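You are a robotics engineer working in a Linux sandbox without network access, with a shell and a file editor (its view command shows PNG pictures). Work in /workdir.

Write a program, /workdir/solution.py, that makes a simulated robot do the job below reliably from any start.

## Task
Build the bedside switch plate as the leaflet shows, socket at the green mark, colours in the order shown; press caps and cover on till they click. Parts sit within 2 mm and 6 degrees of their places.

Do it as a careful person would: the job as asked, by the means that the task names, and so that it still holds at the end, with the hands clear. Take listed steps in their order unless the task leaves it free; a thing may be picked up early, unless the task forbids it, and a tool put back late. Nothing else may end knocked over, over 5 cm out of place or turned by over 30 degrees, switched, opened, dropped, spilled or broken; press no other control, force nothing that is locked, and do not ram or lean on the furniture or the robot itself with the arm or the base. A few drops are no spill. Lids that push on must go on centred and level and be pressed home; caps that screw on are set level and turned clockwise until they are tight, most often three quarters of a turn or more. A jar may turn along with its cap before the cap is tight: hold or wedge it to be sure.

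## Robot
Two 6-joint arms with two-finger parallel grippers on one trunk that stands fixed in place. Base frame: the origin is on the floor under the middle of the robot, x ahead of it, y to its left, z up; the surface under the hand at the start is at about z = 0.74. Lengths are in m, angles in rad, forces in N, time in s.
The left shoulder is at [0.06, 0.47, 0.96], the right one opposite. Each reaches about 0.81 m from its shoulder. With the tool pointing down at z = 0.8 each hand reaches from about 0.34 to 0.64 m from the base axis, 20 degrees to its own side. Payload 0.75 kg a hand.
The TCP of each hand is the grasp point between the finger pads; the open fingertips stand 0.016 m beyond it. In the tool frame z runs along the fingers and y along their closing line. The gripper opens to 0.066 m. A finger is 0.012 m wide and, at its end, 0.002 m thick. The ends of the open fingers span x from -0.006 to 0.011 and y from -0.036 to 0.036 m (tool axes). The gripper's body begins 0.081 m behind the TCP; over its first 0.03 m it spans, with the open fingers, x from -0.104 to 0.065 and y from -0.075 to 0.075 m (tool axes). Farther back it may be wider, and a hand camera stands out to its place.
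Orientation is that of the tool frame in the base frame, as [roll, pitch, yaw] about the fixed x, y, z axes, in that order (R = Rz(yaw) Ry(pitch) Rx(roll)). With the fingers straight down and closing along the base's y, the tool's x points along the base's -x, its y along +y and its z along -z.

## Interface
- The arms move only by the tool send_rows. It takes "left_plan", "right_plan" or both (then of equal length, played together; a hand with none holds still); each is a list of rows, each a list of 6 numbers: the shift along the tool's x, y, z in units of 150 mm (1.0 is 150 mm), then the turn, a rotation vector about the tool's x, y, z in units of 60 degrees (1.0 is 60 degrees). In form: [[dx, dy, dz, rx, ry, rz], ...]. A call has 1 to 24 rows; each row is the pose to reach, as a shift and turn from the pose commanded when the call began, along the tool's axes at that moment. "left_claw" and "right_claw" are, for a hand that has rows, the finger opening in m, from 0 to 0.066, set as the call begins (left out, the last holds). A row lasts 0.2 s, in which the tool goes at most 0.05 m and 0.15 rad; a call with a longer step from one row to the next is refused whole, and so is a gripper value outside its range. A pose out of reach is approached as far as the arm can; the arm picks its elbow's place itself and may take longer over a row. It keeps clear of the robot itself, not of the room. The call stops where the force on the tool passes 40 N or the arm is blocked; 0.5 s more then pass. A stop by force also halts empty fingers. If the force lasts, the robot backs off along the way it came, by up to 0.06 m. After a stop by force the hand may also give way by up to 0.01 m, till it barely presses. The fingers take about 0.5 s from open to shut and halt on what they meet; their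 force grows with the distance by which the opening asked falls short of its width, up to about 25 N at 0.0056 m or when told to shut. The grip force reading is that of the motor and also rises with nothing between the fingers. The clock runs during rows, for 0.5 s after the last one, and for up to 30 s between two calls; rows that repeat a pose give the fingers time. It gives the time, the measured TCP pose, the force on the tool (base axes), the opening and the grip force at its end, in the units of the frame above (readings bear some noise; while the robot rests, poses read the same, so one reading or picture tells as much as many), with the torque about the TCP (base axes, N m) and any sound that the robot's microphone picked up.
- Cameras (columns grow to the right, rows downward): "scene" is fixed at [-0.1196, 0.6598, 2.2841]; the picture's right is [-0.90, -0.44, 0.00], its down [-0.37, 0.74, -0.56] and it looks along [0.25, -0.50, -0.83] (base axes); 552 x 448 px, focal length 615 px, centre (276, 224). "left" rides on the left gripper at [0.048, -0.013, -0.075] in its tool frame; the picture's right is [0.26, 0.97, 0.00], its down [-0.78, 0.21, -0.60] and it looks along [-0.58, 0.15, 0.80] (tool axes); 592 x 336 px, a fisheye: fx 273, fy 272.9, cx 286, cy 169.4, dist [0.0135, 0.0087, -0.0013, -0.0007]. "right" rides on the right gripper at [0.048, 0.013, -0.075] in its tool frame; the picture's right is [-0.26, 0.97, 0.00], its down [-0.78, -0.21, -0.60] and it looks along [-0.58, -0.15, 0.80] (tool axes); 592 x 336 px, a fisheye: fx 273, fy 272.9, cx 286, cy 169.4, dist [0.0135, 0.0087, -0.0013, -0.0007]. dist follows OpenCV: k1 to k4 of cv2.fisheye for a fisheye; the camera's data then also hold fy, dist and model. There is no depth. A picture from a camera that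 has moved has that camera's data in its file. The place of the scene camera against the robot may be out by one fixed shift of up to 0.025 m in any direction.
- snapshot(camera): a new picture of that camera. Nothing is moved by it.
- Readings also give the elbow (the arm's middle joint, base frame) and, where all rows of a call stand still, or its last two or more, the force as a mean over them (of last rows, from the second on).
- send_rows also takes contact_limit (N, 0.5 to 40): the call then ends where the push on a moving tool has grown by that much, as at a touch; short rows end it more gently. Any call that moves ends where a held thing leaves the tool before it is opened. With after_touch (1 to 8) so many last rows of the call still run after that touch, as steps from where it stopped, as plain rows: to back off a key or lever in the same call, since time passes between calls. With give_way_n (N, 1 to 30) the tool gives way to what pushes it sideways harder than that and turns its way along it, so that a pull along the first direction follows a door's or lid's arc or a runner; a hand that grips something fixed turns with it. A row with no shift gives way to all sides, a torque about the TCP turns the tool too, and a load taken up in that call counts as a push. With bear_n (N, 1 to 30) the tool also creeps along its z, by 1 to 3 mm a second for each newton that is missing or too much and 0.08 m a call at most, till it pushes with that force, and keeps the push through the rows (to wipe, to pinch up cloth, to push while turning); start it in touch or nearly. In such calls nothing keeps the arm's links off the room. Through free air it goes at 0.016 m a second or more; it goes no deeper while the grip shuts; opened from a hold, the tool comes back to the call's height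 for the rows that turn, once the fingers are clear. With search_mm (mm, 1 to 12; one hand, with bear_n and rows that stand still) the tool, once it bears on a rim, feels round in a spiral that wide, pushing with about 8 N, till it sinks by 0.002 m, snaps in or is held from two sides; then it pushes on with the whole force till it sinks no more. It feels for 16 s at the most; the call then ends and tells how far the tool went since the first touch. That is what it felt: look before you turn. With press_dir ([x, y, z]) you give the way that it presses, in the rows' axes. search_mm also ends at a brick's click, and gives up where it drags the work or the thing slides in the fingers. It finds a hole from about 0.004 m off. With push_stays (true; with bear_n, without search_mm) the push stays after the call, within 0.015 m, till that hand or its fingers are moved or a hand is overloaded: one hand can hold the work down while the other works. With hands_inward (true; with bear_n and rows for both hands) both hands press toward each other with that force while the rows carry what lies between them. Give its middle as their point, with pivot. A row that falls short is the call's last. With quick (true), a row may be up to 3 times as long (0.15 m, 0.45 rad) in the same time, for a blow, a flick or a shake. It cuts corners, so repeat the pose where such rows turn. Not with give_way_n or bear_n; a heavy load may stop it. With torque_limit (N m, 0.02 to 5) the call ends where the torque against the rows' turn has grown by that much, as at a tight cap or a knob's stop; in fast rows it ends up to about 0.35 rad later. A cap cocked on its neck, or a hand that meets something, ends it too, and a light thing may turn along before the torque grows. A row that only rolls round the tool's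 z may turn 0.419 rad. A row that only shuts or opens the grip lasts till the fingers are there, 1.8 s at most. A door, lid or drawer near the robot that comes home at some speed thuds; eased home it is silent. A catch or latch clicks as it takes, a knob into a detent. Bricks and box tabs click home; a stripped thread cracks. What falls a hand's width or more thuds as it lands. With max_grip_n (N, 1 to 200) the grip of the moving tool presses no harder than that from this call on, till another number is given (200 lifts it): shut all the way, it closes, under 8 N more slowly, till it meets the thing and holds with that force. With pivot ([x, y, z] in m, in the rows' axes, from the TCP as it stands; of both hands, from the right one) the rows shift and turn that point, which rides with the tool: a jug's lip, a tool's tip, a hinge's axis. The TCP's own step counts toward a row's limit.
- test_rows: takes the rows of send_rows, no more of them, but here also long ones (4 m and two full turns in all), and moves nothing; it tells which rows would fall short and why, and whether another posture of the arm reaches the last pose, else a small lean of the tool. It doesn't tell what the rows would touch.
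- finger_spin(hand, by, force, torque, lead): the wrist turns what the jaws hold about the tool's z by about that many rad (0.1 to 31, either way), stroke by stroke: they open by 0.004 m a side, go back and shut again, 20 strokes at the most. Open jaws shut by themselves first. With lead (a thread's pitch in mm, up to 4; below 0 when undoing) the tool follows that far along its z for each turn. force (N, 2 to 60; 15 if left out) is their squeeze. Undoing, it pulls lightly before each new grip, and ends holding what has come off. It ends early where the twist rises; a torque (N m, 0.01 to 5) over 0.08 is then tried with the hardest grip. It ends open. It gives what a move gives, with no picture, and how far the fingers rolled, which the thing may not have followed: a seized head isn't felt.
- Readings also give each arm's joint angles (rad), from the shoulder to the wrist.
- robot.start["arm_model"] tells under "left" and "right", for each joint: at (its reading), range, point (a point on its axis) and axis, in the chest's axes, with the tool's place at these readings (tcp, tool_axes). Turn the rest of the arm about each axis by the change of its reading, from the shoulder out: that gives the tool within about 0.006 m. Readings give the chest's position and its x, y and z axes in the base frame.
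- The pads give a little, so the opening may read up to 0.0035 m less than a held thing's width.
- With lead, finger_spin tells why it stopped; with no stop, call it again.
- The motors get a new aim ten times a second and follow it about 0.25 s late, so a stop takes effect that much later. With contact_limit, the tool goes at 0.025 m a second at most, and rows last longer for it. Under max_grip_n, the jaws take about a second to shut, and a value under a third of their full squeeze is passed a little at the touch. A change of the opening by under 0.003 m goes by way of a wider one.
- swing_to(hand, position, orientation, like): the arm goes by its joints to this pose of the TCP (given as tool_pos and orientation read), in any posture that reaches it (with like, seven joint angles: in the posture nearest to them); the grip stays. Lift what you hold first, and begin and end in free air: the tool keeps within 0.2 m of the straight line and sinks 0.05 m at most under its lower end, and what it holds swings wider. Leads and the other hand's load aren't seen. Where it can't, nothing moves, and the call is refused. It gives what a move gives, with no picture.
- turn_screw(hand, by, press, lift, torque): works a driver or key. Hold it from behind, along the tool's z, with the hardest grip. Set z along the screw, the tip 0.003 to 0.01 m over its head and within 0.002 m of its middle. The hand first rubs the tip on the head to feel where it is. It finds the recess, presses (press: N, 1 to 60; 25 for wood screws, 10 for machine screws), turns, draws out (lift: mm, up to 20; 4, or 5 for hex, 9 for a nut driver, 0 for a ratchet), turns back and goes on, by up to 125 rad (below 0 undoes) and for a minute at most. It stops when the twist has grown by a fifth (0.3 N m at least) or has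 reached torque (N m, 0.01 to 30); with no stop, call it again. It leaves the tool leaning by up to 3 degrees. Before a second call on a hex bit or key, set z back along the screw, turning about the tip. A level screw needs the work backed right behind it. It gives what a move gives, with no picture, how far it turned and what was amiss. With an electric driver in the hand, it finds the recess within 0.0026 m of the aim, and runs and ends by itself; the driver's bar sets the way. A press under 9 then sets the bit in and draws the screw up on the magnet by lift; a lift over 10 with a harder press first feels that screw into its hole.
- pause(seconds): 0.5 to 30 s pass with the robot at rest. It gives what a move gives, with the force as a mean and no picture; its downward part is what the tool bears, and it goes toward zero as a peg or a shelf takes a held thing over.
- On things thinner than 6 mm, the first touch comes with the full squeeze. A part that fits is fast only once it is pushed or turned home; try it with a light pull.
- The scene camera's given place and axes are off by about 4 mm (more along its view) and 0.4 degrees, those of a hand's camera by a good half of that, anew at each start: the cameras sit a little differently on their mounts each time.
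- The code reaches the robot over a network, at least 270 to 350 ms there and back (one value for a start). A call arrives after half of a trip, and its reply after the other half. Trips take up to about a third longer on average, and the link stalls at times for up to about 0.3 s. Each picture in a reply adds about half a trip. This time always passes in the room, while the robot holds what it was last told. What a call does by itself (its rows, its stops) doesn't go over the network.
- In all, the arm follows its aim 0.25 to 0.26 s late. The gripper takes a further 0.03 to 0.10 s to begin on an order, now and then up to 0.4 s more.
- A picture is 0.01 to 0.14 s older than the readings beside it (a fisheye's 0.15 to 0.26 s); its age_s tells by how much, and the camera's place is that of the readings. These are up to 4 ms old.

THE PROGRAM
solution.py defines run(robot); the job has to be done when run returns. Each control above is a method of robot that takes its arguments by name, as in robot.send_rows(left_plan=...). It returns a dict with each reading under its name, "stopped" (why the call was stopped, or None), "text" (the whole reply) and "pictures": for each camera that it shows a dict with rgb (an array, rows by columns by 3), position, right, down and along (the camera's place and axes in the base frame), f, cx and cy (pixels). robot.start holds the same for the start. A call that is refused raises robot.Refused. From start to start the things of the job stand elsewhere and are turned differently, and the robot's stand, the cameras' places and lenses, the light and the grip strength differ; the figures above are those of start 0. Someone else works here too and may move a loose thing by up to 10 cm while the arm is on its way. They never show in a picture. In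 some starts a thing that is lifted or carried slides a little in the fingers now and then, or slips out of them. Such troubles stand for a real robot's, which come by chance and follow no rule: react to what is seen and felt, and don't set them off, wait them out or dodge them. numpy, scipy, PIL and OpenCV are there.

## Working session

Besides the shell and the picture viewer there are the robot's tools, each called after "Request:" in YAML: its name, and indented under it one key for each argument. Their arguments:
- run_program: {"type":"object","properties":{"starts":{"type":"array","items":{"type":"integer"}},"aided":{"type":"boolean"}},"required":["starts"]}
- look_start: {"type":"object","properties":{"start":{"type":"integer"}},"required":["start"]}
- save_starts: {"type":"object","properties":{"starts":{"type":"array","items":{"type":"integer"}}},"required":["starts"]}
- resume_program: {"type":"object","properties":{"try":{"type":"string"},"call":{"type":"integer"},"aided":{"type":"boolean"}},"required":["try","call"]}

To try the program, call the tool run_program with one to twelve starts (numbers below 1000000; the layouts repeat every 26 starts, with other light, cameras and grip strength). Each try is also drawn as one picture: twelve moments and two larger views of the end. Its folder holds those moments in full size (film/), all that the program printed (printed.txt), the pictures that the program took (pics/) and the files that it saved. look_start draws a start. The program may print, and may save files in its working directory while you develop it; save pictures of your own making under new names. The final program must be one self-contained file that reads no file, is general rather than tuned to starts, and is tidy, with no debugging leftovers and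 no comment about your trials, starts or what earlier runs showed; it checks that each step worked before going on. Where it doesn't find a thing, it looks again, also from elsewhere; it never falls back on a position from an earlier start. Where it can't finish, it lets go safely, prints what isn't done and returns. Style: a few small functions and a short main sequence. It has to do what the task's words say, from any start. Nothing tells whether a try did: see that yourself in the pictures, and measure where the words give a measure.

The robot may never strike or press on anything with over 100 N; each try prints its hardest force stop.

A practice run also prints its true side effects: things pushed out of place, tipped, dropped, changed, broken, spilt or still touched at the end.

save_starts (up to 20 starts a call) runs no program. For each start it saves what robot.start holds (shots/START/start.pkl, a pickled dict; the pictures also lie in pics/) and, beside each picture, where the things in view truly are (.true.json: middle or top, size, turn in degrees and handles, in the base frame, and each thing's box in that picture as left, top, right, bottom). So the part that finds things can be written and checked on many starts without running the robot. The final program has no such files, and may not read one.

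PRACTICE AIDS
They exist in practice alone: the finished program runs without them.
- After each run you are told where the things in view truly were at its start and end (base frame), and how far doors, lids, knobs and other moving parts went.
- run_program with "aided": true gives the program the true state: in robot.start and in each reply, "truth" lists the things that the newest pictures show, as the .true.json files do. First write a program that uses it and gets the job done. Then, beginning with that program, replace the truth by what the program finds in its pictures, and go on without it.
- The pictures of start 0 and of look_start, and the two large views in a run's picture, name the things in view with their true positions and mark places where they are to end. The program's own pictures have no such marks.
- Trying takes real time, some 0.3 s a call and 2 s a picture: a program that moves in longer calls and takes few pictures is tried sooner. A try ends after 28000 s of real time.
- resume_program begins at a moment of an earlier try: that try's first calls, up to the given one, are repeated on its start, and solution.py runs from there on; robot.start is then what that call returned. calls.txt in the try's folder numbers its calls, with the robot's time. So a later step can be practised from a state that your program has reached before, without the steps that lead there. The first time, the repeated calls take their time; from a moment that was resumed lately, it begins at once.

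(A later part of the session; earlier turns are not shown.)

View /workdir/tmp/a.png

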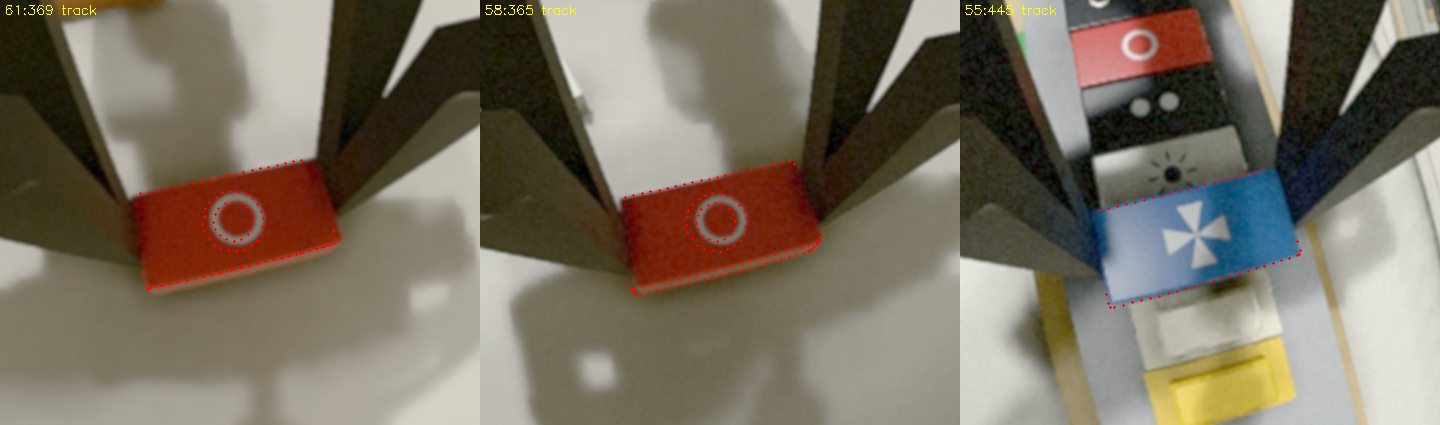

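```bash
cd /workdir && wc -l dev/p*.py && cat dev/p6_job.py
```

```text
   91 dev/p1_base.py
  166 dev/p2_shapes.py
  178 dev/p3_view.py
  209 dev/p4_arm.py
   99 dev/p5_find.py
  436 dev/p6_job.py
 1179 total

# ---------------------------------------------------------------- the job

WORK_HALF_WIDTH = 0.42   # the hands keep within this of the box, along the row
AWAY = -np.pi / 2        # the grip's yaw at which the hand's camera looks away from the robot
SLIDES = [((0.25, 0.2, 0.4), (0.2, 0.4, 0.2)),   # how far a part may have moved in the fingers (mm, degrees)
          ((0.7, 0.3, 1.5), (0.4, 1.5, 0.4)), ((2, 0.5, 3), (1, 5, 1))]


class Bench:
    """The two arms, the box and what is known of the parts."""

    def __init__(self, robot):
        self.left, self.right = Arm(robot, "left"), Arm(robot, "right")
        self.parts, self.box = leaflet(), None
        self.fixed = []                          # shapes and poses of the box, the leaflet and the rests
        self.busy = None                         # the arm that moved last
        self.troubles = Trouble, robot.Refused

    def landmarks(self):
        frame = self.parts[0]
        return [(BOX, self.box)] + [(FRAME, frame.pose)] * frame.seated

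    def things(self, but=None):
        return [(part.shape, part.pose) for part in self.parts if part.pose is not None and part is not but]

    def room(self, points, but=None):
        """How far the points keep from all things and from the work area's ends."""
        ends = WORK_HALF_WIDTH - np.abs(apply(inv(self.box), points)[..., 0]).max(-1)
        return clearance(points, self.things(but) + self.fixed), ends

    def vacant(self, part, frame):
        """Whether no other thing stands where the part would at this pose."""
        return self.room(apply(raised(frame, 4), part.shape.points * (0.7, 0.7, 0)), part)[0] > 0

    def look(self, arm):
        if arm.load:
            arm.load.pose = arm.tool @ arm.held
        frame = self.parts[0]
        return arm.look(self.landmarks(), self.things(but=frame if frame.seated else None))

    def detour(self, arm, target, points, height, depth):
        """A way with the hand's points above a height, and across no farther back than depth (mm)."""
        ends = [arm.drawn_in(raised(at, max(0, height - (apply(at, points)[:, 2].min() - TABLE_Z) / MM)))
                for at in (arm.tool, target)]
        beyond = [apply(inv(self.box), at[:3, 3])[1] - depth * MM for at in ends]
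        corners = ends[:1] + [pose(-by * self.box[:3, 1]) @ at for at, by in zip(ends, beyond) if by > 0] + ends[1:]
        legs = [arm.route(start, end) for start, end in zip(corners, corners[1:])]
        return sum(legs, []) if all(legs) else []

    def travel(self, arm, target, opening=None):
        """Go to a pose over all that stands between, and round the leaflet."""
        self.busy, points, enough = arm, hand_points(opening or arm.opening / MM), 0.012
        if arm.load:
            points = np.vstack([points, apply(arm.held, arm.load.shape.points)])
            enough += 0.2 * arm.load.shape.half.max()
        best, most = None, -np.inf
        for height, depth in product(range(45, 130, 7), (1000, 50, 0)):
            way = self.detour(arm, target, points, height, depth)
            swept = [apply(at, points) for a, b in zip(way, way[1:]) for at in between(a, b, 0.008, 0.1)]
            room = self.room(np.vstack(swept), arm.load)[0] if way else -np.inf
            if room > most + MM:
                best, most = way, room
            if most > enough:
                break
        if best is None:
            raise Trouble(f"the {arm.side} arm finds no way")
        arm.move(*best, target, opening=opening, step=0.03 if arm.load else 0.04)

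    def park(self, arm):
        place = (-410, -240, 170) if arm is self.left else (210, -110, 120)
        target = self.box @ grip(*place, AWAY if arm is self.left else -0.5)
        if norm(gap(arm.tool, target)[:3]) > 0.03:
            self.travel(arm, target, 66)

    def make_way(self, arm, place):
        """Park the other arm if it is near a place that this one goes to."""
        other = self.left if arm is self.right else self.right
        if other is self.left or norm(gap(other.tool, place)[:2]) < 0.4:
            self.park(other)


def calibrate(bench):
    """Find the box, which sets the frame for all else, and adjust both arms to it."""
    left, right = bench.left, bench.right
    left.anchor()
    right.anchor()
    left.move(grip(280, 180, 960, np.pi), step=0.04)
    seen, view = find_box(right, [grip(x, y, 970, np.pi) for x, y in ((432, -190), (400, -160), (480, -240), (380, -280))])
    level = about(right.tool[:3, 3] + (0, 0, 0.2), np.r_[0, 0, 0, np.cross(seen[:3, 2], (0, 0, 1))]) @ seen
    bench.box = pose((*level[:2, 3], TABLE_Z), (0, 0, yaw_of(level)))
    right.calibrate(view, bench.landmarks(), seen=seen)
    right.calibrate(view, bench.landmarks())
    views = [view]
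    for station in (grip(-150, -110, 165, AWAY), grip(0, -60, 120, AWAY), grip(190, -100, 165, AWAY), grip(90, 0, 110)):
        right.move(right.drawn_in(bench.box @ station), step=0.04)
        views.append(bench.look(right))
    bench.fixed = [(BOX, bench.box)] + find_sheet(views, bench.box)
    bench.park(right)
    seen, view = find_box(left, [grip(x, y, 950, 150 * DEG, lean * DEG)
                                 for x, y, lean in ((395, -40, 20), (385, -70, 30), (440, -30, 30))])
    left.calibrate(view, bench.landmarks(), seen=seen)
    left.calibrate(view, bench.landmarks())
    left.move(grip(400, 40, 860, 110 * DEG, 10 * DEG), step=0.04)
    bench.look(left)


def survey(bench, arm, parts, columns=(220, 310), rows=(-260, -180, -100, -20, 55)):
    """Look over an arm's side of the table and note where these parts stand."""
    side, views = -1 if arm is bench.left else 1, []
    for x, y in [(x, y) for row, y in enumerate(rows) for x in columns[::(-1) ** row]]:
        stations = [bench.box @ grip(side * x, y, 165, AWAY, lean * DEG) for lean in range(15 * (y > 0), 50, 5)]
        station = next((at for at in stations if arm.slack(at) > 0.15), None)
        if station is not None and bench.room(apply(station, hand_points(66)))[0] > 0.012:
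            bench.make_way(arm, station)
            bench.travel(arm, station, 66)
            views.append(bench.look(arm))
    found = [(score + 0.1 * (part.shape.half[0] > 0.02) - 0.15 * times_near(at, part.mistaken), at, name)
             for name, part in {part.name: part for part in parts}.items() for score, at in sightings(views, part)]
    for _, at, name in sorted(found, key=lambda sighting: -sighting[0]):
        part = next((part for part in parts if part.name == name and part.pose is None), None)
        if part and bench.vacant(part, at):
            if part.plate and part.stand is None:
                bench.fixed += [(bar, at @ under) for bar, under in REST]
            part.pose = part.stand = at


def search(bench, part):
    """Look for a part whose place is not known, on its own side of the table first."""
    for grid in ((), ((110, 265), (-280, -215, -150, -85, -20, 45))):
        for arm in (bench.right, bench.left) if part.clicks else (bench.left, bench.right):
            survey(bench, arm, [part], *grid)
            if part.pose is not None:
                return
    raise Trouble("it is nowhere to be seen")


def hold_on(pinch, yaw, lean):
    """The tool's pose on a block, and the width between the fingers."""
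    x, y, z = pinch
    width = np.ptp(y) * abs(np.cos(yaw)) + np.ptp(x) * abs(np.sin(yaw))
    return grip(x.mean(), y.mean(), z[0] + 4.8 * abs(np.sin(lean)), yaw, lean), width


def best_hold(bench, part, pinch, arms, yaws, leans, goal, squeeze=np.inf):
    """The arm and hold that take the part to a goal most upright and with most room.

    Holds that have been tried count as worse; those that lack more room than squeeze are left out.
    """
    options = []
    for yaw in yaws:
        for lean in np.array(leans) * DEG:
            hold, width = hold_on(pinch, yaw, lean)
            points = np.vstack([apply(at @ hold, hand_points(width + 9)) for at in (part.pose, goal)]
                               + [apply(part.pose @ hold @ shift(z=-55), hand_points(66))])
            things, ends = bench.room(points[points[:, 2] > TABLE_Z + 0.08 * part.plate], part)
            cost = abs(lean) + 0.1 * abs(yaw) + 2 * abs(np.sin(2 * yaw)) + 0.4 * times_near(part.pose @ hold, part.tried)
            cost += 60 * max(0, 0.008 - things) + 20 * max(0, -ends)
            options += [(cost, arm, hold, width) for arm in arms if min(things, ends / 5) > -squeeze]
    least, best = np.inf, None
    for cost, arm, hold, width in sorted(options, key=lambda option: option[0]):
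        if cost < least:
            slack = arm.slack(*(near for at in (part.pose @ hold, goal @ hold)
                                for near in (at, raised(at, 45), at @ shift(z=-55))))
            cost += 1.5 * max(0, 0.5 - slack)
            if slack > 0.08 and cost < least:
                least, best = cost, (arm, hold, width)
    return best


def locate(bench, arm, part, spread):
    """Refine a loose part's pose from close by, and make sure that it is that part."""
    def fit(at, wide):
        return view.fit(part.shape, at, doubt((wide, wide, 0.8), (0.3, 0.3, wide)), bench.things(but=part), starts=150)

    view, expected = bench.look(arm), part.pose
    frame, match = fit(expected, spread)
    if spread > 2:
        fits = [fit(at, spread) for at in view.candidates(part.shape, expected[2, 3], 8)
                if norm(gap(at, expected)[:3]) < 2 * part.shape.half.max() and bench.vacant(part, at)]
        frame, _ = max(fits + [(frame, match)], key=lambda fit: fit[1] - norm(gap(expected, fit[0]) * (2, 2, 0, 0, 0, 0.1)))
        fits = [fit(frame @ spin(quarter * np.pi / 2), 1.5) for quarter in range(4)]
        frame, match = max(fits, key=lambda fit: fit[1] - 0.025 * abs(gap(bench.box, fit[0])[5]))
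    part.pose = frame if match > 0.42 and likeness(view, part, frame) > 0.2 else None
    if part.pose is None or not times_near(frame, [expected]):
        part.mistaken += (expected,)
        raise Trouble("it is not where it was seen")


def track(bench, arm):
    """See how the part lies in the hand now; tells whether it was seen there."""
    if arm.opening < 4 * MM:
        raise Trouble("it slipped out of the fingers")
    view, shape = bench.look(arm), arm.load.shape
    expected = arm.tool @ arm.held
    view.claim(bench.landmarks(), [(shape, expected)])
    fits = [view.fit(shape, expected, doubt(*slide, arm.tool), centre=(arm.tool @ TIPS)[:3, 3]) for slide in SLIDES]
    frame, match = max(fits, key=lambda fit: fit[1] - 14 * norm(gap(expected, fit[0])[:3]))
    if match > 0.35:
        arm.held = inv(arm.tool) @ frame
    return match > 0.35


def reach_for(bench, part, arm, hold, width):
    """Bring the open fingers round the part, looking at it twice on the way."""
    bench.make_way(arm, part.pose)
    bench.travel(arm, part.pose @ hold @ shift(z=-55), 66)
    part.tried += (part.pose @ hold,)
    outside = width + 1 > 2 * np.abs(hold[:2, 1]) @ part.shape.half / MM
    roomy = outside and bench.room(apply(part.pose @ hold, hand_points(width + 18)), part)[0] > 0.006
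    for back, spread in ((20, 5), (0, 1.5)):
        locate(bench, arm, part, spread)
        target = part.pose @ hold @ shift(z=-back)
        arm.move(target, opening=min(66, width + (18 if roomy else 9)), step=0.012, free=back > 0)
        if gap(target, arm.tool)[2] > (11 if back else 6) * MM:
            raise Trouble("the hand is blocked")


def pick(bench, part, arm, hold, width):
    reach_for(bench, part, arm, hold, width)
    arm.fingers(0)
    if not 0.7 * width - 2 < arm.opening / MM < width + 1.5:
        raise Trouble("the fingers did not close on it")
    arm.load = part
    arm.held = nudged(inv(hold), gap(inv(hold), inv(arm.tool) @ part.pose) * (1, 0, 1, 0, 1, 0))
    if part.pose[2, 3] < TABLE_Z + 0.02:
        part.stand = part.pose
    arm.move(raised(arm.tool, 12), step=0.012)
    if not track(bench, arm):
        raise Trouble("it is not seen in the hand")


def let_go(arm, by=9):
    """Take the strain off the held part, open the fingers a little and rise."""
    arm.move(arm.tool, free=False)
    arm.load.pose, arm.load = arm.tool @ arm.held, None
    arm.fingers(min(66, arm.opening / MM + by))
    arm.move(raised(arm.tool, 12), raised(arm.tool, 12) @ shift(z=-20), step=0.012)


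def set_down(bench, arm, spot):
    part = arm.load
    bench.travel(arm, raised(spot @ inv(arm.held), 12))
    track(bench, arm)
    arm.move(raised(spot @ inv(arm.held), -3), step=0.004, free=False)
    let_go(arm)
    part.pose = spot


def free_spot(bench, part, arm, reach):
    """A clear place near the part, no farther than reach from an arm's shoulder."""
    x, y = np.meshgrid(np.arange(-340, 340, 8), np.arange(-190, 120, 8))
    spots = apply(bench.box, np.c_[x.ravel(), y.ravel(), np.zeros(x.size)] * MM)
    hold, width = hold_on(part.pinch, 0, 0)
    footprint = part.shape.points[::3] * (1, 1, 0) - (0, 0, 0.02)
    needed = np.vstack([footprint, apply(hold, hand_points(width))]) @ bench.box[:3, :3].T
    room = bench.room(spots[:, None] + needed, part)[0]
    stretch = norm((spots - arm.chain.pivots[1])[:, :2], axis=1)
    cost = norm(spots - part.pose[:3, 3], axis=1) + 20 * (0.022 - room).clip(0) + 20 * (stretch - reach).clip(0)
    return pose(spots[cost.argmin()], (0, 0, yaw_of(bench.box)))


def bring_near(bench, part):
    """Move a part that the right hand cannot take upright toward where it can."""
    height = part.shape.height / MM
    pinch = block(*part.shape.half / MM, max(3, height - 15), height)
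    for toward in ((bench.right, 0.555), (bench.left, 0.58), (bench.left, 0.65), (bench.right, 0.65)):
        spot = free_spot(bench, part, *toward)
        plan = best_hold(bench, part, pinch, (bench.left, bench.right), np.arange(-11, 13) * 15 * DEG, range(0, 65, 5), spot)
        if plan:
            break
    else:
        part.pose, part.mistaken = None, part.mistaken + (part.pose,)
        raise Trouble("no hand reaches it")
    pick(bench, part, *plan)
    set_down(bench, plan[0], spot)


def fetch(bench, part):
    """Get the part into the right hand."""
    if part.pose is None:
        search(bench, part)
    movable = not part.plate and part.pose[2, 3] < TABLE_Z + 0.02
    for squeeze in (0.002, 0.01, np.inf):
        plan = best_hold(bench, part, part.pinch, [bench.right], [AWAY if part.shape is FRAME else 0],
                         range(-24, 13, 4) if movable else [0], bench.box @ part.seat, squeeze if movable else np.inf)
        if plan:
            return pick(bench, part, *plan)
        bring_near(bench, part)
    raise Trouble("the right hand does not reach it")


def insert(bench, part):
    """Lower the held part onto what it fits, trying again where it stands on a rim."""
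    arm, seat = bench.right, bench.box @ part.seat
    bench.travel(arm, arm.drawn_in(raised(seat @ inv(arm.held), part.entry + (32 if part.plate else 24))))
    track(bench, arm)
    for attempt in range(10):
        aside = 0.4 * np.sqrt(max(0, attempt - 1))
        mouth = seat @ shift(aside * np.cos(2.4 * attempt), aside * np.sin(2.4 * attempt), part.entry)
        for height in (12, 4):
            arm.move(raised(mouth @ inv(arm.held), height), step=0.004)
            track(bench, arm)
        depth = np.clip((inv(arm.held) @ TIPS)[2, 3] / MM - 1, 3, 6.5) if part.shape is COVER else 6.5
        arm.move(raised(mouth @ inv(arm.held), -depth), step=0.003, free=False)
        if gap(mouth, arm.tool @ arm.held)[2] < -0.45 * depth * MM:
            return
    raise Trouble("it does not go in")


def press_home(bench, part):
    """Push the held part down; the joints give, so a deeper aim presses harder."""
    arm = bench.right
    home = raised(arm.tool, gap(arm.tool @ arm.held, bench.box @ part.seat)[2] / MM)
    for depth in (5, 9, 13):
        if not arm.clicked:
            arm.move(raised(home, -depth), step=0.005, free=False)
        if arm.clicked or not part.clicks:
            return
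    raise Trouble("it did not click")


def check_seated(bench, part):
    """Look whether a part that has been let go sits in its place."""
    arm, seat = bench.right, bench.box @ part.seat
    arm.fingers(66)
    view = bench.look(arm)
    frame, match = view.fit(part.shape, seat, doubt((1, 1, 2), 1.5), [] if part.plate else bench.landmarks())
    miss = gap(seat, frame)
    if match < 0.45 or norm(miss[:3]) > 4 * MM or norm(miss[3:]) > 5 * DEG:
        raise Trouble("it does not sit in its place")


def press_on(bench, part, along=0):
    """Press a part in its place down with the fingertips; tells whether it clicked."""
    arm = bench.right
    tops = [bench.box @ part.seat @ grip(along, 0, part.shape.height / MM, 0, lean * DEG) for lean in (0, 6, 12)]
    top = next((at for at in tops if arm.slack(at) > 0.45), tops[-1])
    arm.move(raised(top, 22), opening=62 if part.plate else 14)
    for depth in (9, 14):
        arm.move(raised(top, -depth), step=0.004, free=False)
        clicked = arm.clicked
        if clicked:
            break
    arm.move(raised(top, 24), step=0.012)
    return clicked


def press_cover(bench, cover):
    """Let the cover go with the fingertips clear of the caps, and press on its rails."""
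    arm = bench.right
    for _ in range(3):
        over_caps = (inv(bench.box @ cover.seat) @ arm.tool @ TIPS)[2, 3] / MM - cover.entry
        if over_caps < 1.5:
            arm.move(raised(arm.tool, 2.5 - over_caps))
    let_go(arm, 5)
    if not any(press_on(bench, cover, along) for along in (0, -70, 70, 0)):
        raise Trouble("it did not click")


def fit_part(bench, part):
    arm = bench.right
    fetch(bench, part)
    insert(bench, part)
    if part.shape is COVER:
        press_cover(bench, part)
    else:
        press_home(bench, part)
        let_go(arm)
    if not part.clicks:
        check_seated(bench, part)
    part.pose, part.seated = bench.box @ part.seat, True


def press_loosened(bench):
    """If something was heard to come loose, press all that clicks once more."""
    if bench.right.popped:
        bench.right.popped = False
        for part in bench.parts:
            if part.clicks and part.seated:
                press_on(bench, part)


def recover(bench):
    """Get the busy arm free and its hand empty; what it holds goes back where it stood."""
    arm = bench.busy
    if arm.load and arm.opening < 4 * MM:
        arm.load.pose, arm.load = None, None
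    if not arm.load:
        arm.fingers(min(66, arm.opening / MM + 9))
    arm.lead = LEAD.copy()
    arm.move(arm.drawn_in(raised(arm.tool, 35 * (arm.tool[2, 3] < TABLE_Z + 0.13))), step=0.012, free=False)
    arm.anchor()
    if arm.load:
        set_down(bench, arm, arm.load.stand)


def persist(bench, step, *arguments):
    """Do a step, starting it afresh a few times where it goes wrong."""
    for attempt in range(7):
        try:
            if attempt:
                recover(bench)
            return step(bench, *arguments)
        except bench.troubles as trouble:
            last = trouble
    raise last


def withdraw(bench):
    """Empty the hands and take them away from the work."""
    if bench.busy.load:
        recover(bench)
    for arm in (bench.busy, bench.left, bench.right):
        bench.park(arm)
    bench.right.move(raised(bench.right.tool, 70))


def run(robot):
    bench = Bench(robot)
    try:
        calibrate(bench)
        persist(bench, survey, bench.left, [part for part in bench.parts if not part.clicks])
        persist(bench, survey, bench.right, [part for part in bench.parts if part.clicks])
        for part in bench.parts:
            persist(bench, fit_part, part)
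            persist(bench, press_loosened)
    except bench.troubles as trouble:
        print(f"Not fitted: {', '.join(part.name for part in bench.parts if not part.seated)} ({trouble}).")
    try:
        if bench.busy:
            persist(bench, withdraw)
    except bench.troubles as trouble:
        print(f"The hands are not clear ({trouble}).")
```

```bash
cd /workdir && cat dev/p1_base.py dev/p2_shapes.py dev/p3_view.py
```

```text
"""Builds the bedside switch plate: grid frame, modules, caps and cover.

Every thing is a wire model that is fitted to the edges in the hand cameras'
pictures. The back box is the landmark on which both arms calibrate themselves.
The right hand assembles; the left one brings it the modules it cannot reach.
"""
from dataclasses import dataclass
from functools import cached_property
from itertools import product

import cv2
import numpy as np
from scipy.spatial.transform import Rotation

MM, DEG = 1e-3, np.pi / 180
TABLE_Z = 0.74
inv, norm = np.linalg.inv, np.linalg.norm


class Trouble(Exception):
    """A step did not work out."""


# ---------------------------------------------------------------- poses (4 x 4)

def pose(position=(0, 0, 0), turn=(0, 0, 0)):
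    result = np.eye(4)
    result[:3, :3] = Rotation.from_rotvec(turn).as_matrix()
    result[:3, 3] = position
    return result


def placed(position, axes):
    return pose(position, Rotation.from_matrix(np.transpose(axes)).as_rotvec())


def shift(x=0.0, y=0.0, z=0.0):
    """A translation given in millimetres."""
    return pose(np.array([x, y, z]) * MM)


def raised(frame, millimetres):
    return shift(z=millimetres) @ frame


def spin(angle):
    return pose(turn=(0, 0, angle))


def yaw_of(frame):
    return np.arctan2(frame[1, 0], frame[0, 0])


def apply(frame, points):
    return points @ frame[:3, :3].T + frame[:3, 3]


def gap(start, end):
    """Shift and rotation vector, in base axes, that lead from one pose to another."""
    turn = Rotation.from_matrix(end[:3, :3] @ start[:3, :3].T).as_rotvec()
    return np.r_[end[:3, 3] - start[:3, 3], turn]


def times_near(frame, others):
    """How many of the other poses are much the same as this one."""
    return sum(norm(gap(frame, other) / np.repeat([0.018, 20 * DEG], 3)) < 1 for other in others)


def about(centre, twist):
    """The motion that turns about a point and then shifts."""
    return pose(centre + twist[:3], twist[3:]) @ pose(-centre)


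def nudged(frame, twist):
    return about(frame[:3, 3], twist) @ frame


def between(start, end, step, turn_step):
    """Poses on the straight way to end, no farther apart than the given steps."""
    twist = gap(start, end)
    count = int(max(norm(twist[:3]) / step, norm(twist[3:]) / turn_step)) + 1
    return [nudged(start, twist * i / count) for i in range(1, count + 1)]


def doubt(millimetres, degrees, axes=np.eye(4)):
    """Covariance of a pose, from its standard deviations along the given axes."""
    turn = np.kron(np.eye(2), axes[:3, :3])
    spread = np.r_[np.ones(3) * millimetres * MM, np.ones(3) * degrees * DEG]
    return turn @ np.diag(spread ** 2) @ turn.T


# ---------------------------------------------------------------- the parts
# Sizes are in mm. A part's origin is the middle of its underside; x runs along
# the row of modules, away from the socket, and y away from the green mark.

def block(half_x, half_y, bottom, top, x=0.0, y=0.0):
    return np.array([[x - half_x, x + half_x], [y - half_y, y + half_y], [bottom, top]])


def loop(corners):
    return list(zip(corners, np.roll(corners, -1, axis=0)))


def outline(solid, level=1):
    """The edges round a block's top (level 1) or underside (level 0)."""
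    x, y, z = solid
    return loop([(x[i], y[j], z[level]) for i, j in ((0, 0), (1, 0), (1, 1), (0, 1))])


def wire(solid):
    low, high = outline(solid, 0), outline(solid, 1)
    return low + high + [(a[0], b[0]) for a, b in zip(low, high)]


def ring(x, y, z, radius):
    return loop([(x + 1.08 * radius * np.cos(a), y + 1.08 * radius * np.sin(a), z)
                 for a in np.arange(8) * np.pi / 4])


class Shape:
    """Blocks that hide what lies behind them, and points along the edges that show."""

    def __init__(self, solids, lines, step=2.0):
        self.solids = np.array(solids).reshape(-1, 3, 2) * MM
        points, tangents = [], []
        for a, b in np.array(lines, float):
            count = max(1, round(norm(b - a) / step))
            points += [a + (b - a) * (i + 0.5) / count for i in range(count)]
            tangents += [(b - a) / norm(b - a)] * count
        self.points, self.tangents = np.array(points) * MM, np.array(tangents)
        self.half = self.solids[:, :2, 1].max(0, initial=0)
        self.height = self.solids[:, 2, 1].max(initial=0)


PITCH = 22.2
BOX_TOP, FRAME_TOP, FLANGE_FOOT, FLANGE_TOP, CAP_TOP, REST_TOP = 52.0, 5.0, 24.5, 26.5, 12.0, 12.0
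GREEN_MARK = block(23.8, 7, 12, 14, -67.5, -53.6)


def box_shape():
    body, board = block(113.9, 39.1, 12, BOX_TOP), block(136, 62.1, 0, 12)
    lines = wire(body) + outline(board) + outline(GREEN_MARK) + outline(block(94.9, 36.3, 0, BOX_TOP))
    for x in (-126, 126):
        lines += ring(x, -52.1, 13.4, 4.1) + ring(x, 52.1, 13.4, 4.1)
    return Shape([body, board], lines, 3.0)


def frame_shape():
    plate = block(115, 40, 0, FRAME_TOP)
    lines = outline(plate) + ring(-104, 0, FRAME_TOP, 2.5) + ring(104, 0, FRAME_TOP, 2.5)
    ribs = np.array([-4, -2, -1, 0, 1, 2, 3, 4]) * PITCH
    for a, b in zip(ribs, ribs[1:]):
        lines += outline(block((b - a) / 2 - 0.9, 20.5, 0, FRAME_TOP, (a + b) / 2))
    return Shape([plate], lines, 3.0)


def module_shape(extra):
    body = block(9.6 + extra, 19.8, 0.8, FLANGE_FOOT)
    flange = block(10.9 + extra, 22.05, FLANGE_FOOT, FLANGE_TOP)
    boss = block(6.9 + extra, 14.85, FLANGE_TOP, 34.2)
    return Shape([body, flange, boss], wire(body) + outline(flange) + wire(boss))


def cap_shape(extra, spots=()):
    body = block(10.4 + extra, 21.8, 0, CAP_TOP)
    marks = [line for x, y, radius in spots for line in ring(x, y, CAP_TOP, radius)]
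    return Shape([body], wire(body) + marks)


def cover_shape():
    rails = [block(120, 10.8, 0, 10, 0, y) for y in (-34.2, 34.2)]
    ends = [block(15.3, 45, 0, 10, x) for x in (-104.7, 104.7)]
    return Shape(rails + ends, outline(block(120, 44.9, 0, 10)) + outline(block(89.7, 23.3, 0, 10)), 3.0)


def sheet_shape():
    """The leaflet with its panels and its picture from above, from the middle of its foot."""
    sheet = block(212, 152, -2, 0, 0, 152)
    lines = outline(sheet) + outline(block(70.5, 33.5, 0, 0, 130.5, 44)) + outline(block(62.5, 24, 0, 0, 130.5, 44))
    lines += [((-203, y, 0), (203, y, 0)) for y in (97, 186)] + [((51, 8, 0), (51, 97, 0))]
    lines += [((x, low, 0), (x, 275, 0)) for x, low in ((-203, 8), (-101.5, 8), (0, 97), (101.5, 97), (203, 97))]
    return Shape([sheet], lines, 6.0)


def finger_corners(opening, side):
    """Corners of a finger's outline as its camera sees it, in tool axes (mm)."""
    corners = np.array([(-22.4, 5.55, -40), (-2.05, -0.05, 16.6), (7.55, -0.05, 16.6),
                        (7.55, 2.6, 16.6), (15.05, 18, -20)])
    return (corners + (0, opening / MM / 2, 0)) * (1, side, 1)


def fingers_shape(opening):
    fingers = [finger_corners(opening, side) for side in (-1, 1)]
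    return Shape([], [corners[i:i + 2] for corners in fingers for i in (0, 1, 3)], 1.0)


BOX, FRAME, COVER, SHEET = box_shape(), frame_shape(), cover_shape(), sheet_shape()
SHEET_WITH_MARGIN = Shape([block(230, 170, -2, 18, 0, 152)], [])
REST = [(Shape([bar], wire(bar)), shift(x, 0, -REST_TOP))
        for x, bar in ((-94, block(6, 50, 0, REST_TOP)), (0, block(94, 6, 0, REST_TOP)), (94, block(6, 50, 0, REST_TOP)))]


@dataclass(eq=False)
class Part:
    name: str
    shape: Shape
    seat: np.ndarray          # its place, from the box
    entry: float              # mm over its place where it meets what it fits on
    pinch: np.ndarray         # the block that the fingers grip
    tint: tuple = (1, 1, 1)   # its hue beside the table's
    dark: bool = False
    symbol: tuple = ()        # spots (x, y) on its top that stand out from it
    clicks: bool = False
    pose: np.ndarray = None
    stand: np.ndarray = None  # where it last stood on the table
    seated: bool = False
    mistaken: tuple = ()      # poses at which it was sought in vain
    tried: tuple = ()         # tool poses at which it was reached for

    @property
    def plate(self):
        return self.shape in (FRAME, COVER)


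def module(name, slot, wide=0, **looks):
    extra = wide * PITCH / 2
    return Part(name, module_shape(extra), shift(slot * PITCH, 0, BOX_TOP + FRAME_TOP - FLANGE_FOOT),
                FLANGE_FOOT, block(7 + extra, 15, FLANGE_TOP + 0.5, 34), **looks)


def cap(name, slot, wide=0, rings=(), **looks):
    extra, foot = wide * PITCH / 2, BOX_TOP + FRAME_TOP + FLANGE_TOP - FLANGE_FOOT
    return Part(name, cap_shape(extra, rings), shift(slot * PITCH, 0, foot),
                8, block(10.4 + extra, 21.8, 3, CAP_TOP), clicks=True, **looks)


def leaflet():
    """The parts in the order of the leaflet's steps."""
    black = dict(dark=True, symbol=((0, -4.6), (0, 4.6)), rings=((0, -4.6, 3), (0, 4.6, 3)))
    holes = [(x, y, radius + rim) for x, y, radius in ((0, 11.7, 3.4), (-10.6, -9.2, 2.3), (10.6, -9.2, 2.3))
             for rim in (0, 1.5)]
    return [
        Part("grid frame", FRAME, shift(z=BOX_TOP), 7, block(PITCH + 0.9, 20, -1, FRAME_TOP), (0.91, 0.94, 1)),
        module("socket module", -3, wide=1, dark=True),
        *[module("switch module", slot - 1.5, tint=(1, 0.95, 0.77)) for slot in range(5)],
        module("lamp module", 3.5, tint=(1, 0.77, 0.1)),
        cap("socket face", -3, wide=1, dark=True, rings=holes),
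        cap("red rocker", -1.5, tint=(1, 0.2, 0.1), rings=((0, 0, 4.3), (0, 0, 6.6))),
        cap("black rocker", -0.5, **black),
        cap("white rocker", 0.5, tint=(1, 0.98, 0.88), symbol=((0, 0),), rings=((0, 0, 2.3),)),
        cap("blue rocker", 1.5, tint=(0.14, 0.51, 1)),
        cap("black rocker", 2.5, **black),
        cap("orange lens", 3.5, tint=(1, 0.51, 0.05)),
        Part("cover plate", COVER, shift(z=BOX_TOP + FRAME_TOP), 14, block(20, 10.8, 5, 10, 0, -34.2),
             dark=True, clicks=True),
    ]

# ---------------------------------------------------------------- seeing

def hidden(points, eye, shape, frame, margin):
    """Which points have a solid of the shape, grown by the margin, before them."""
    back = inv(frame)
    start = apply(back, points)[:, None]
    way = apply(back, eye) - start + 1e-12
    low = (shape.solids[:, :, 0] - margin - start) / way
    high = (shape.solids[:, :, 1] + margin - start) / way
    return (np.minimum(low, high).max(2).clip(0) < np.maximum(low, high).min(2)).any(1)


class View:
    """One picture of a hand camera, with the camera's pose."""

    def __init__(self, picture, camera):
        self.camera = camera
        self.image = cv2.GaussianBlur(picture["rgb"].astype(np.float32), (0, 0), 0.7)
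        self.focal = np.array([picture["f"], picture["fy"]])
        self.centre = np.array([picture["cx"], picture["cy"]]) - 0.5
        self.lens = np.r_[picture["dist"][::-1], 1.0]
        self.free = np.zeros(self.image.shape[:2], np.float32)
        cv2.circle(self.free, tuple(self.centre.astype(int)), int(1.07 * picture["f"]), 1, -1)
        self.free[:3] = self.free[-3:] = self.free[:, :3] = self.free[:, -3:] = 0
        self.unclaimed = np.ones_like(self.free)

    def project(self, points):
        local = apply(inv(self.camera), points)
        radius = norm(local[..., :2], axis=-1, keepdims=True) + 1e-12
        angle = np.minimum(np.arctan2(radius, local[..., 2:]), 1.7)
        bent = angle * np.polyval(self.lens, angle ** 2)
        return self.centre + self.focal * local[..., :2] * bent / radius

    @staticmethod
    def sample(image, pixels, how=cv2.INTER_CUBIC):
        grid = pixels.astype(np.float32).reshape(len(pixels), -1, 2)
        values = cv2.remap(image, grid, None, how, borderMode=cv2.BORDER_REPLICATE)
        return values.reshape(pixels.shape[:-1] + image.shape[2:])

    def shows(self, points):
        return self.sample(self.free, self.project(points), cv2.INTER_NEAREST) > 0

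    def mask_fingers(self, tool, opening):
        for side in (-1, 1):
            outward = np.array([0, opening / MM / 2, 0])
            root = (np.array([(-33, 8, -70), (-25, 38, -70), (19, 27, -40)]) + outward) * (1, side, 1)
            knuckle = np.array([(x, y, z) for y in (13, 40) for x, z in
                                ((-30, -75), (14, -36), (22, -38), (27, -45), (26, -56), (5, -72))])
            for corners in (np.vstack([finger_corners(opening, side), root]),
                            (knuckle + outward) * (1, side, 1)):
                cloud = np.linspace(corners[:, None], corners[None], 5).reshape(-1, 3)
                hull = cv2.convexHull(self.project(apply(tool, cloud * MM)).round().astype(np.int32))
                cv2.fillConvexPoly(self.free, hull, 0)
                cv2.polylines(self.free, [hull], True, 0, 5)

    def visible(self, things, blockers=()):
        """Edge points and directions of the (shape, pose) pairs that nothing hides."""
        points = np.vstack([apply(frame, shape.points) for shape, frame in things])
        tangents = np.vstack([shape.tangents @ frame[:3, :3].T for shape, frame in things])
        seen = self.shows(points)
        for group, margin in ((things, -0.1 * MM), (blockers, 1.5 * MM)):
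            for shape, frame in group:
                seen[seen] = ~hidden(points[seen], self.camera[:3, 3], shape, frame, margin)
        return points[seen], tangents[seen]

    def claim(self, things, blockers):
        """Keep the edges of known things out of later fits."""
        points, tangents = self.visible(things, blockers)
        strokes = self.project(np.stack([points - 1.5 * MM * tangents, points + 1.5 * MM * tangents], 1))
        cv2.polylines(self.unclaimed, list(strokes.round().astype(np.int32)), False, 0, 3)

    def edges_across(self, pixels, alongs, normals, reach):
        """For every half pixel along each normal: the nearest edge's offset and weight."""
        steps = np.arange(-reach - 1, reach + 1.25, 0.5)
        line = pixels[:, None] + steps[:, None] * normals[:, None]
        profile = np.mean([self.sample(self.image, line + aside * alongs[:, None]) for aside in range(-2, 3)], axis=0)
        slope = norm(profile[:, 2:] - profile[:, :-2], axis=2)
        before, here, after = slope[:, :-2], slope[:, 1:-1], slope[:, 2:]
        contrast = here / (0.38 * profile[:, 2:-2].mean(2) + 22)
        peak = (here > before) & (here >= after) & (contrast > 0.025)
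        offset = steps[2:-2] + 0.25 * np.clip((before - after) / (before - 2 * here + after - 1e-6), -1, 1)
        weight = peak * contrast ** 2 / (contrast ** 2 + 0.06 ** 2)
        weight *= self.sample(self.unclaimed, line[:, 2:-2], cv2.INTER_NEAREST)
        index = np.arange(peak.shape[1])
        below = np.maximum.accumulate(np.where(peak, index, -999), axis=1)
        above = np.minimum.accumulate(np.where(peak, index, 999)[:, ::-1], axis=1)[:, ::-1]
        nearest = np.where(index - below < above - index, below, above).clip(0, index[-1])
        return np.take_along_axis(offset, nearest, 1), np.take_along_axis(weight, nearest, 1)

    def align(self, things, centre, covariance, blockers=(), starts=80):
        """The motion about centre that lays the things' edges on the picture's.

        Returns it as a twist, with the share of edges that match and the
        information matrix of the fit.
        """
        twist, prior = np.zeros(6), inv(covariance)
        scatter = np.random.default_rng(0).normal(size=(starts, 6)) @ np.linalg.cholesky(covariance).T
        scatter[0] = 0
        for guesses, widths in ((scatter, (4, 3, 2, 1.5, 1, 1, 0.7)),
                                (scatter[:starts // 4 + 1] * 0.2, (2, 1.5, 1, 0.7, 0.7)),
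                                (scatter[:1] * 0, (0.7, 0.7, 0.7))):
            motion = about(centre, twist)
            points, tangents = self.visible([(shape, motion @ frame) for shape, frame in things], blockers)
            if len(points) < 20:
                return np.zeros(6), 0.0, np.zeros((6, 6))
            pixels = self.project(points)
            flow = np.stack([self.project(points + d * 1e-5) - pixels for d in np.eye(3)], 2) / 1e-5
            alongs = np.einsum("nij,nj->ni", flow, tangents) * MM
            normals = alongs[:, ::-1] * (1, -1) / norm(alongs, axis=1, keepdims=True)
            push = np.einsum("ni,nij->nj", normals, flow)
            jacobian = np.hstack([push, np.cross(points - centre - twist[:3], push)])
            squares = (jacobian[:, :, None] * jacobian[:, None]).reshape(-1, 36)
            reach = int(min(60, np.abs(guesses @ jacobian.T).max() + 5))
            offsets, weights = self.edges_across(pixels, alongs, normals, reach)
            rows = np.arange(len(points))
            for width in widths:
                moved = guesses @ jacobian.T
                columns = (2 * (moved + reach)).round().astype(int).clip(0, 4 * reach)
                miss = offsets[rows, columns] - moved
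                trust = weights[rows, columns] * np.exp(-0.5 * (miss / width) ** 2)
                information = (trust @ squares).reshape(-1, 6, 6)
                pull = (trust * miss) @ jacobian - (twist + guesses) @ prior
                guesses = guesses + np.linalg.solve(information + prior, pull[..., None])[..., 0]
            total = twist + guesses
            best = np.argmax(trust.sum(1) - 0.5 * ((total @ prior) * total).sum(1))
            twist = total[best]
        return twist, trust[best].mean(), information[best]

    def fit(self, shape, frame, covariance, blockers=(), centre=None, starts=80):
        """A thing's pose, refined from a guess, and how well it matches."""
        centre = frame[:3, 3] if centre is None else centre
        twist, match, _ = self.align([(shape, frame)], centre, covariance, blockers, starts)
        return about(centre, twist) @ frame, match

    @cached_property
    def white(self):
        """The colour of the lit table."""
        pixels = self.image[::4, ::4][self.free[::4, ::4] > 0]
        order = np.argsort(pixels.sum(1))
        return pixels[order[int(0.7 * len(order)):int(0.9 * len(order))]].mean(0)

    def colours(self, points):
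        """The colours at those points that the picture shows, beside the table's."""
        return (self.sample(self.image, self.project(points))[self.shows(points)] + 4) / (self.white + 4)

    def candidates(self, shape, foot, count):
        """Likely poses of a shape that stands level at a height, best first."""
        cell = (3 if shape.half[0] > 0.05 else 1.5) * MM
        span, middle = np.arange(-120, 120) * cell, self.camera[:3, 3] + 0.12 * self.camera[:3, 2]
        ground = np.dstack(np.meshgrid(middle[0] + span, middle[1] + span))
        level = (np.abs(shape.tangents[:, 2]) < 0.1) & (shape.points[:, 2] > 0.75 * shape.points[:, 2].max())
        size = int(norm(shape.points[level, :2], axis=1).max() / cell) + 2
        layers = {}
        for height in np.unique(shape.points[level, 2]):
            plane = np.dstack([ground, np.full(ground.shape[:2], foot + height)])
            flat = self.sample(self.image, self.project(plane))
            dy, dx = np.gradient(flat, axis=(0, 1)) / (0.25 * flat.mean(2, keepdims=True) + 55)
            grain = ((dx + 1j * dy) ** 2).sum(2)
            grain *= self.shows(plane) / (np.abs(grain) + 0.06 ** 2)
            layers[height] = [cv2.GaussianBlur(part.astype(np.float32), (0, 0), 0.8)
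                              for part in (grain.real, grain.imag)]
        yaws = np.arange(-np.pi, 0, 2.2 / size)
        scores = np.zeros((len(yaws),) + ground.shape[:2], np.float32)
        for score, yaw in zip(scores, yaws):
            for height, layer in layers.items():
                chosen = level & (shape.points[:, 2] == height)
                x, y, _ = (apply(spin(yaw), shape.points[chosen]) / cell).round().astype(int).T + size
                expected = -(apply(spin(yaw), shape.tangents[chosen]) @ (1, 1j, 0)) ** 2
                for part, values in zip(layer, (expected.real, expected.imag)):
                    kernel = np.zeros((2 * size + 1,) * 2, np.float32)
                    np.add.at(kernel, (y, x), values / level.sum())
                    score += cv2.filter2D(part, -1, kernel, borderType=cv2.BORDER_CONSTANT)
        top = scores.max(0)
        peaks = np.argwhere((top == cv2.dilate(top, np.ones((9, 9)))) & (top > 0.08))
        peaks = sorted(map(tuple, peaks), key=lambda at: -top[at])[:count]
        return [pose((*ground[at], foot), (0, 0, yaws[scores[:, at[0], at[1]].argmax()])) for at in peaks]
```

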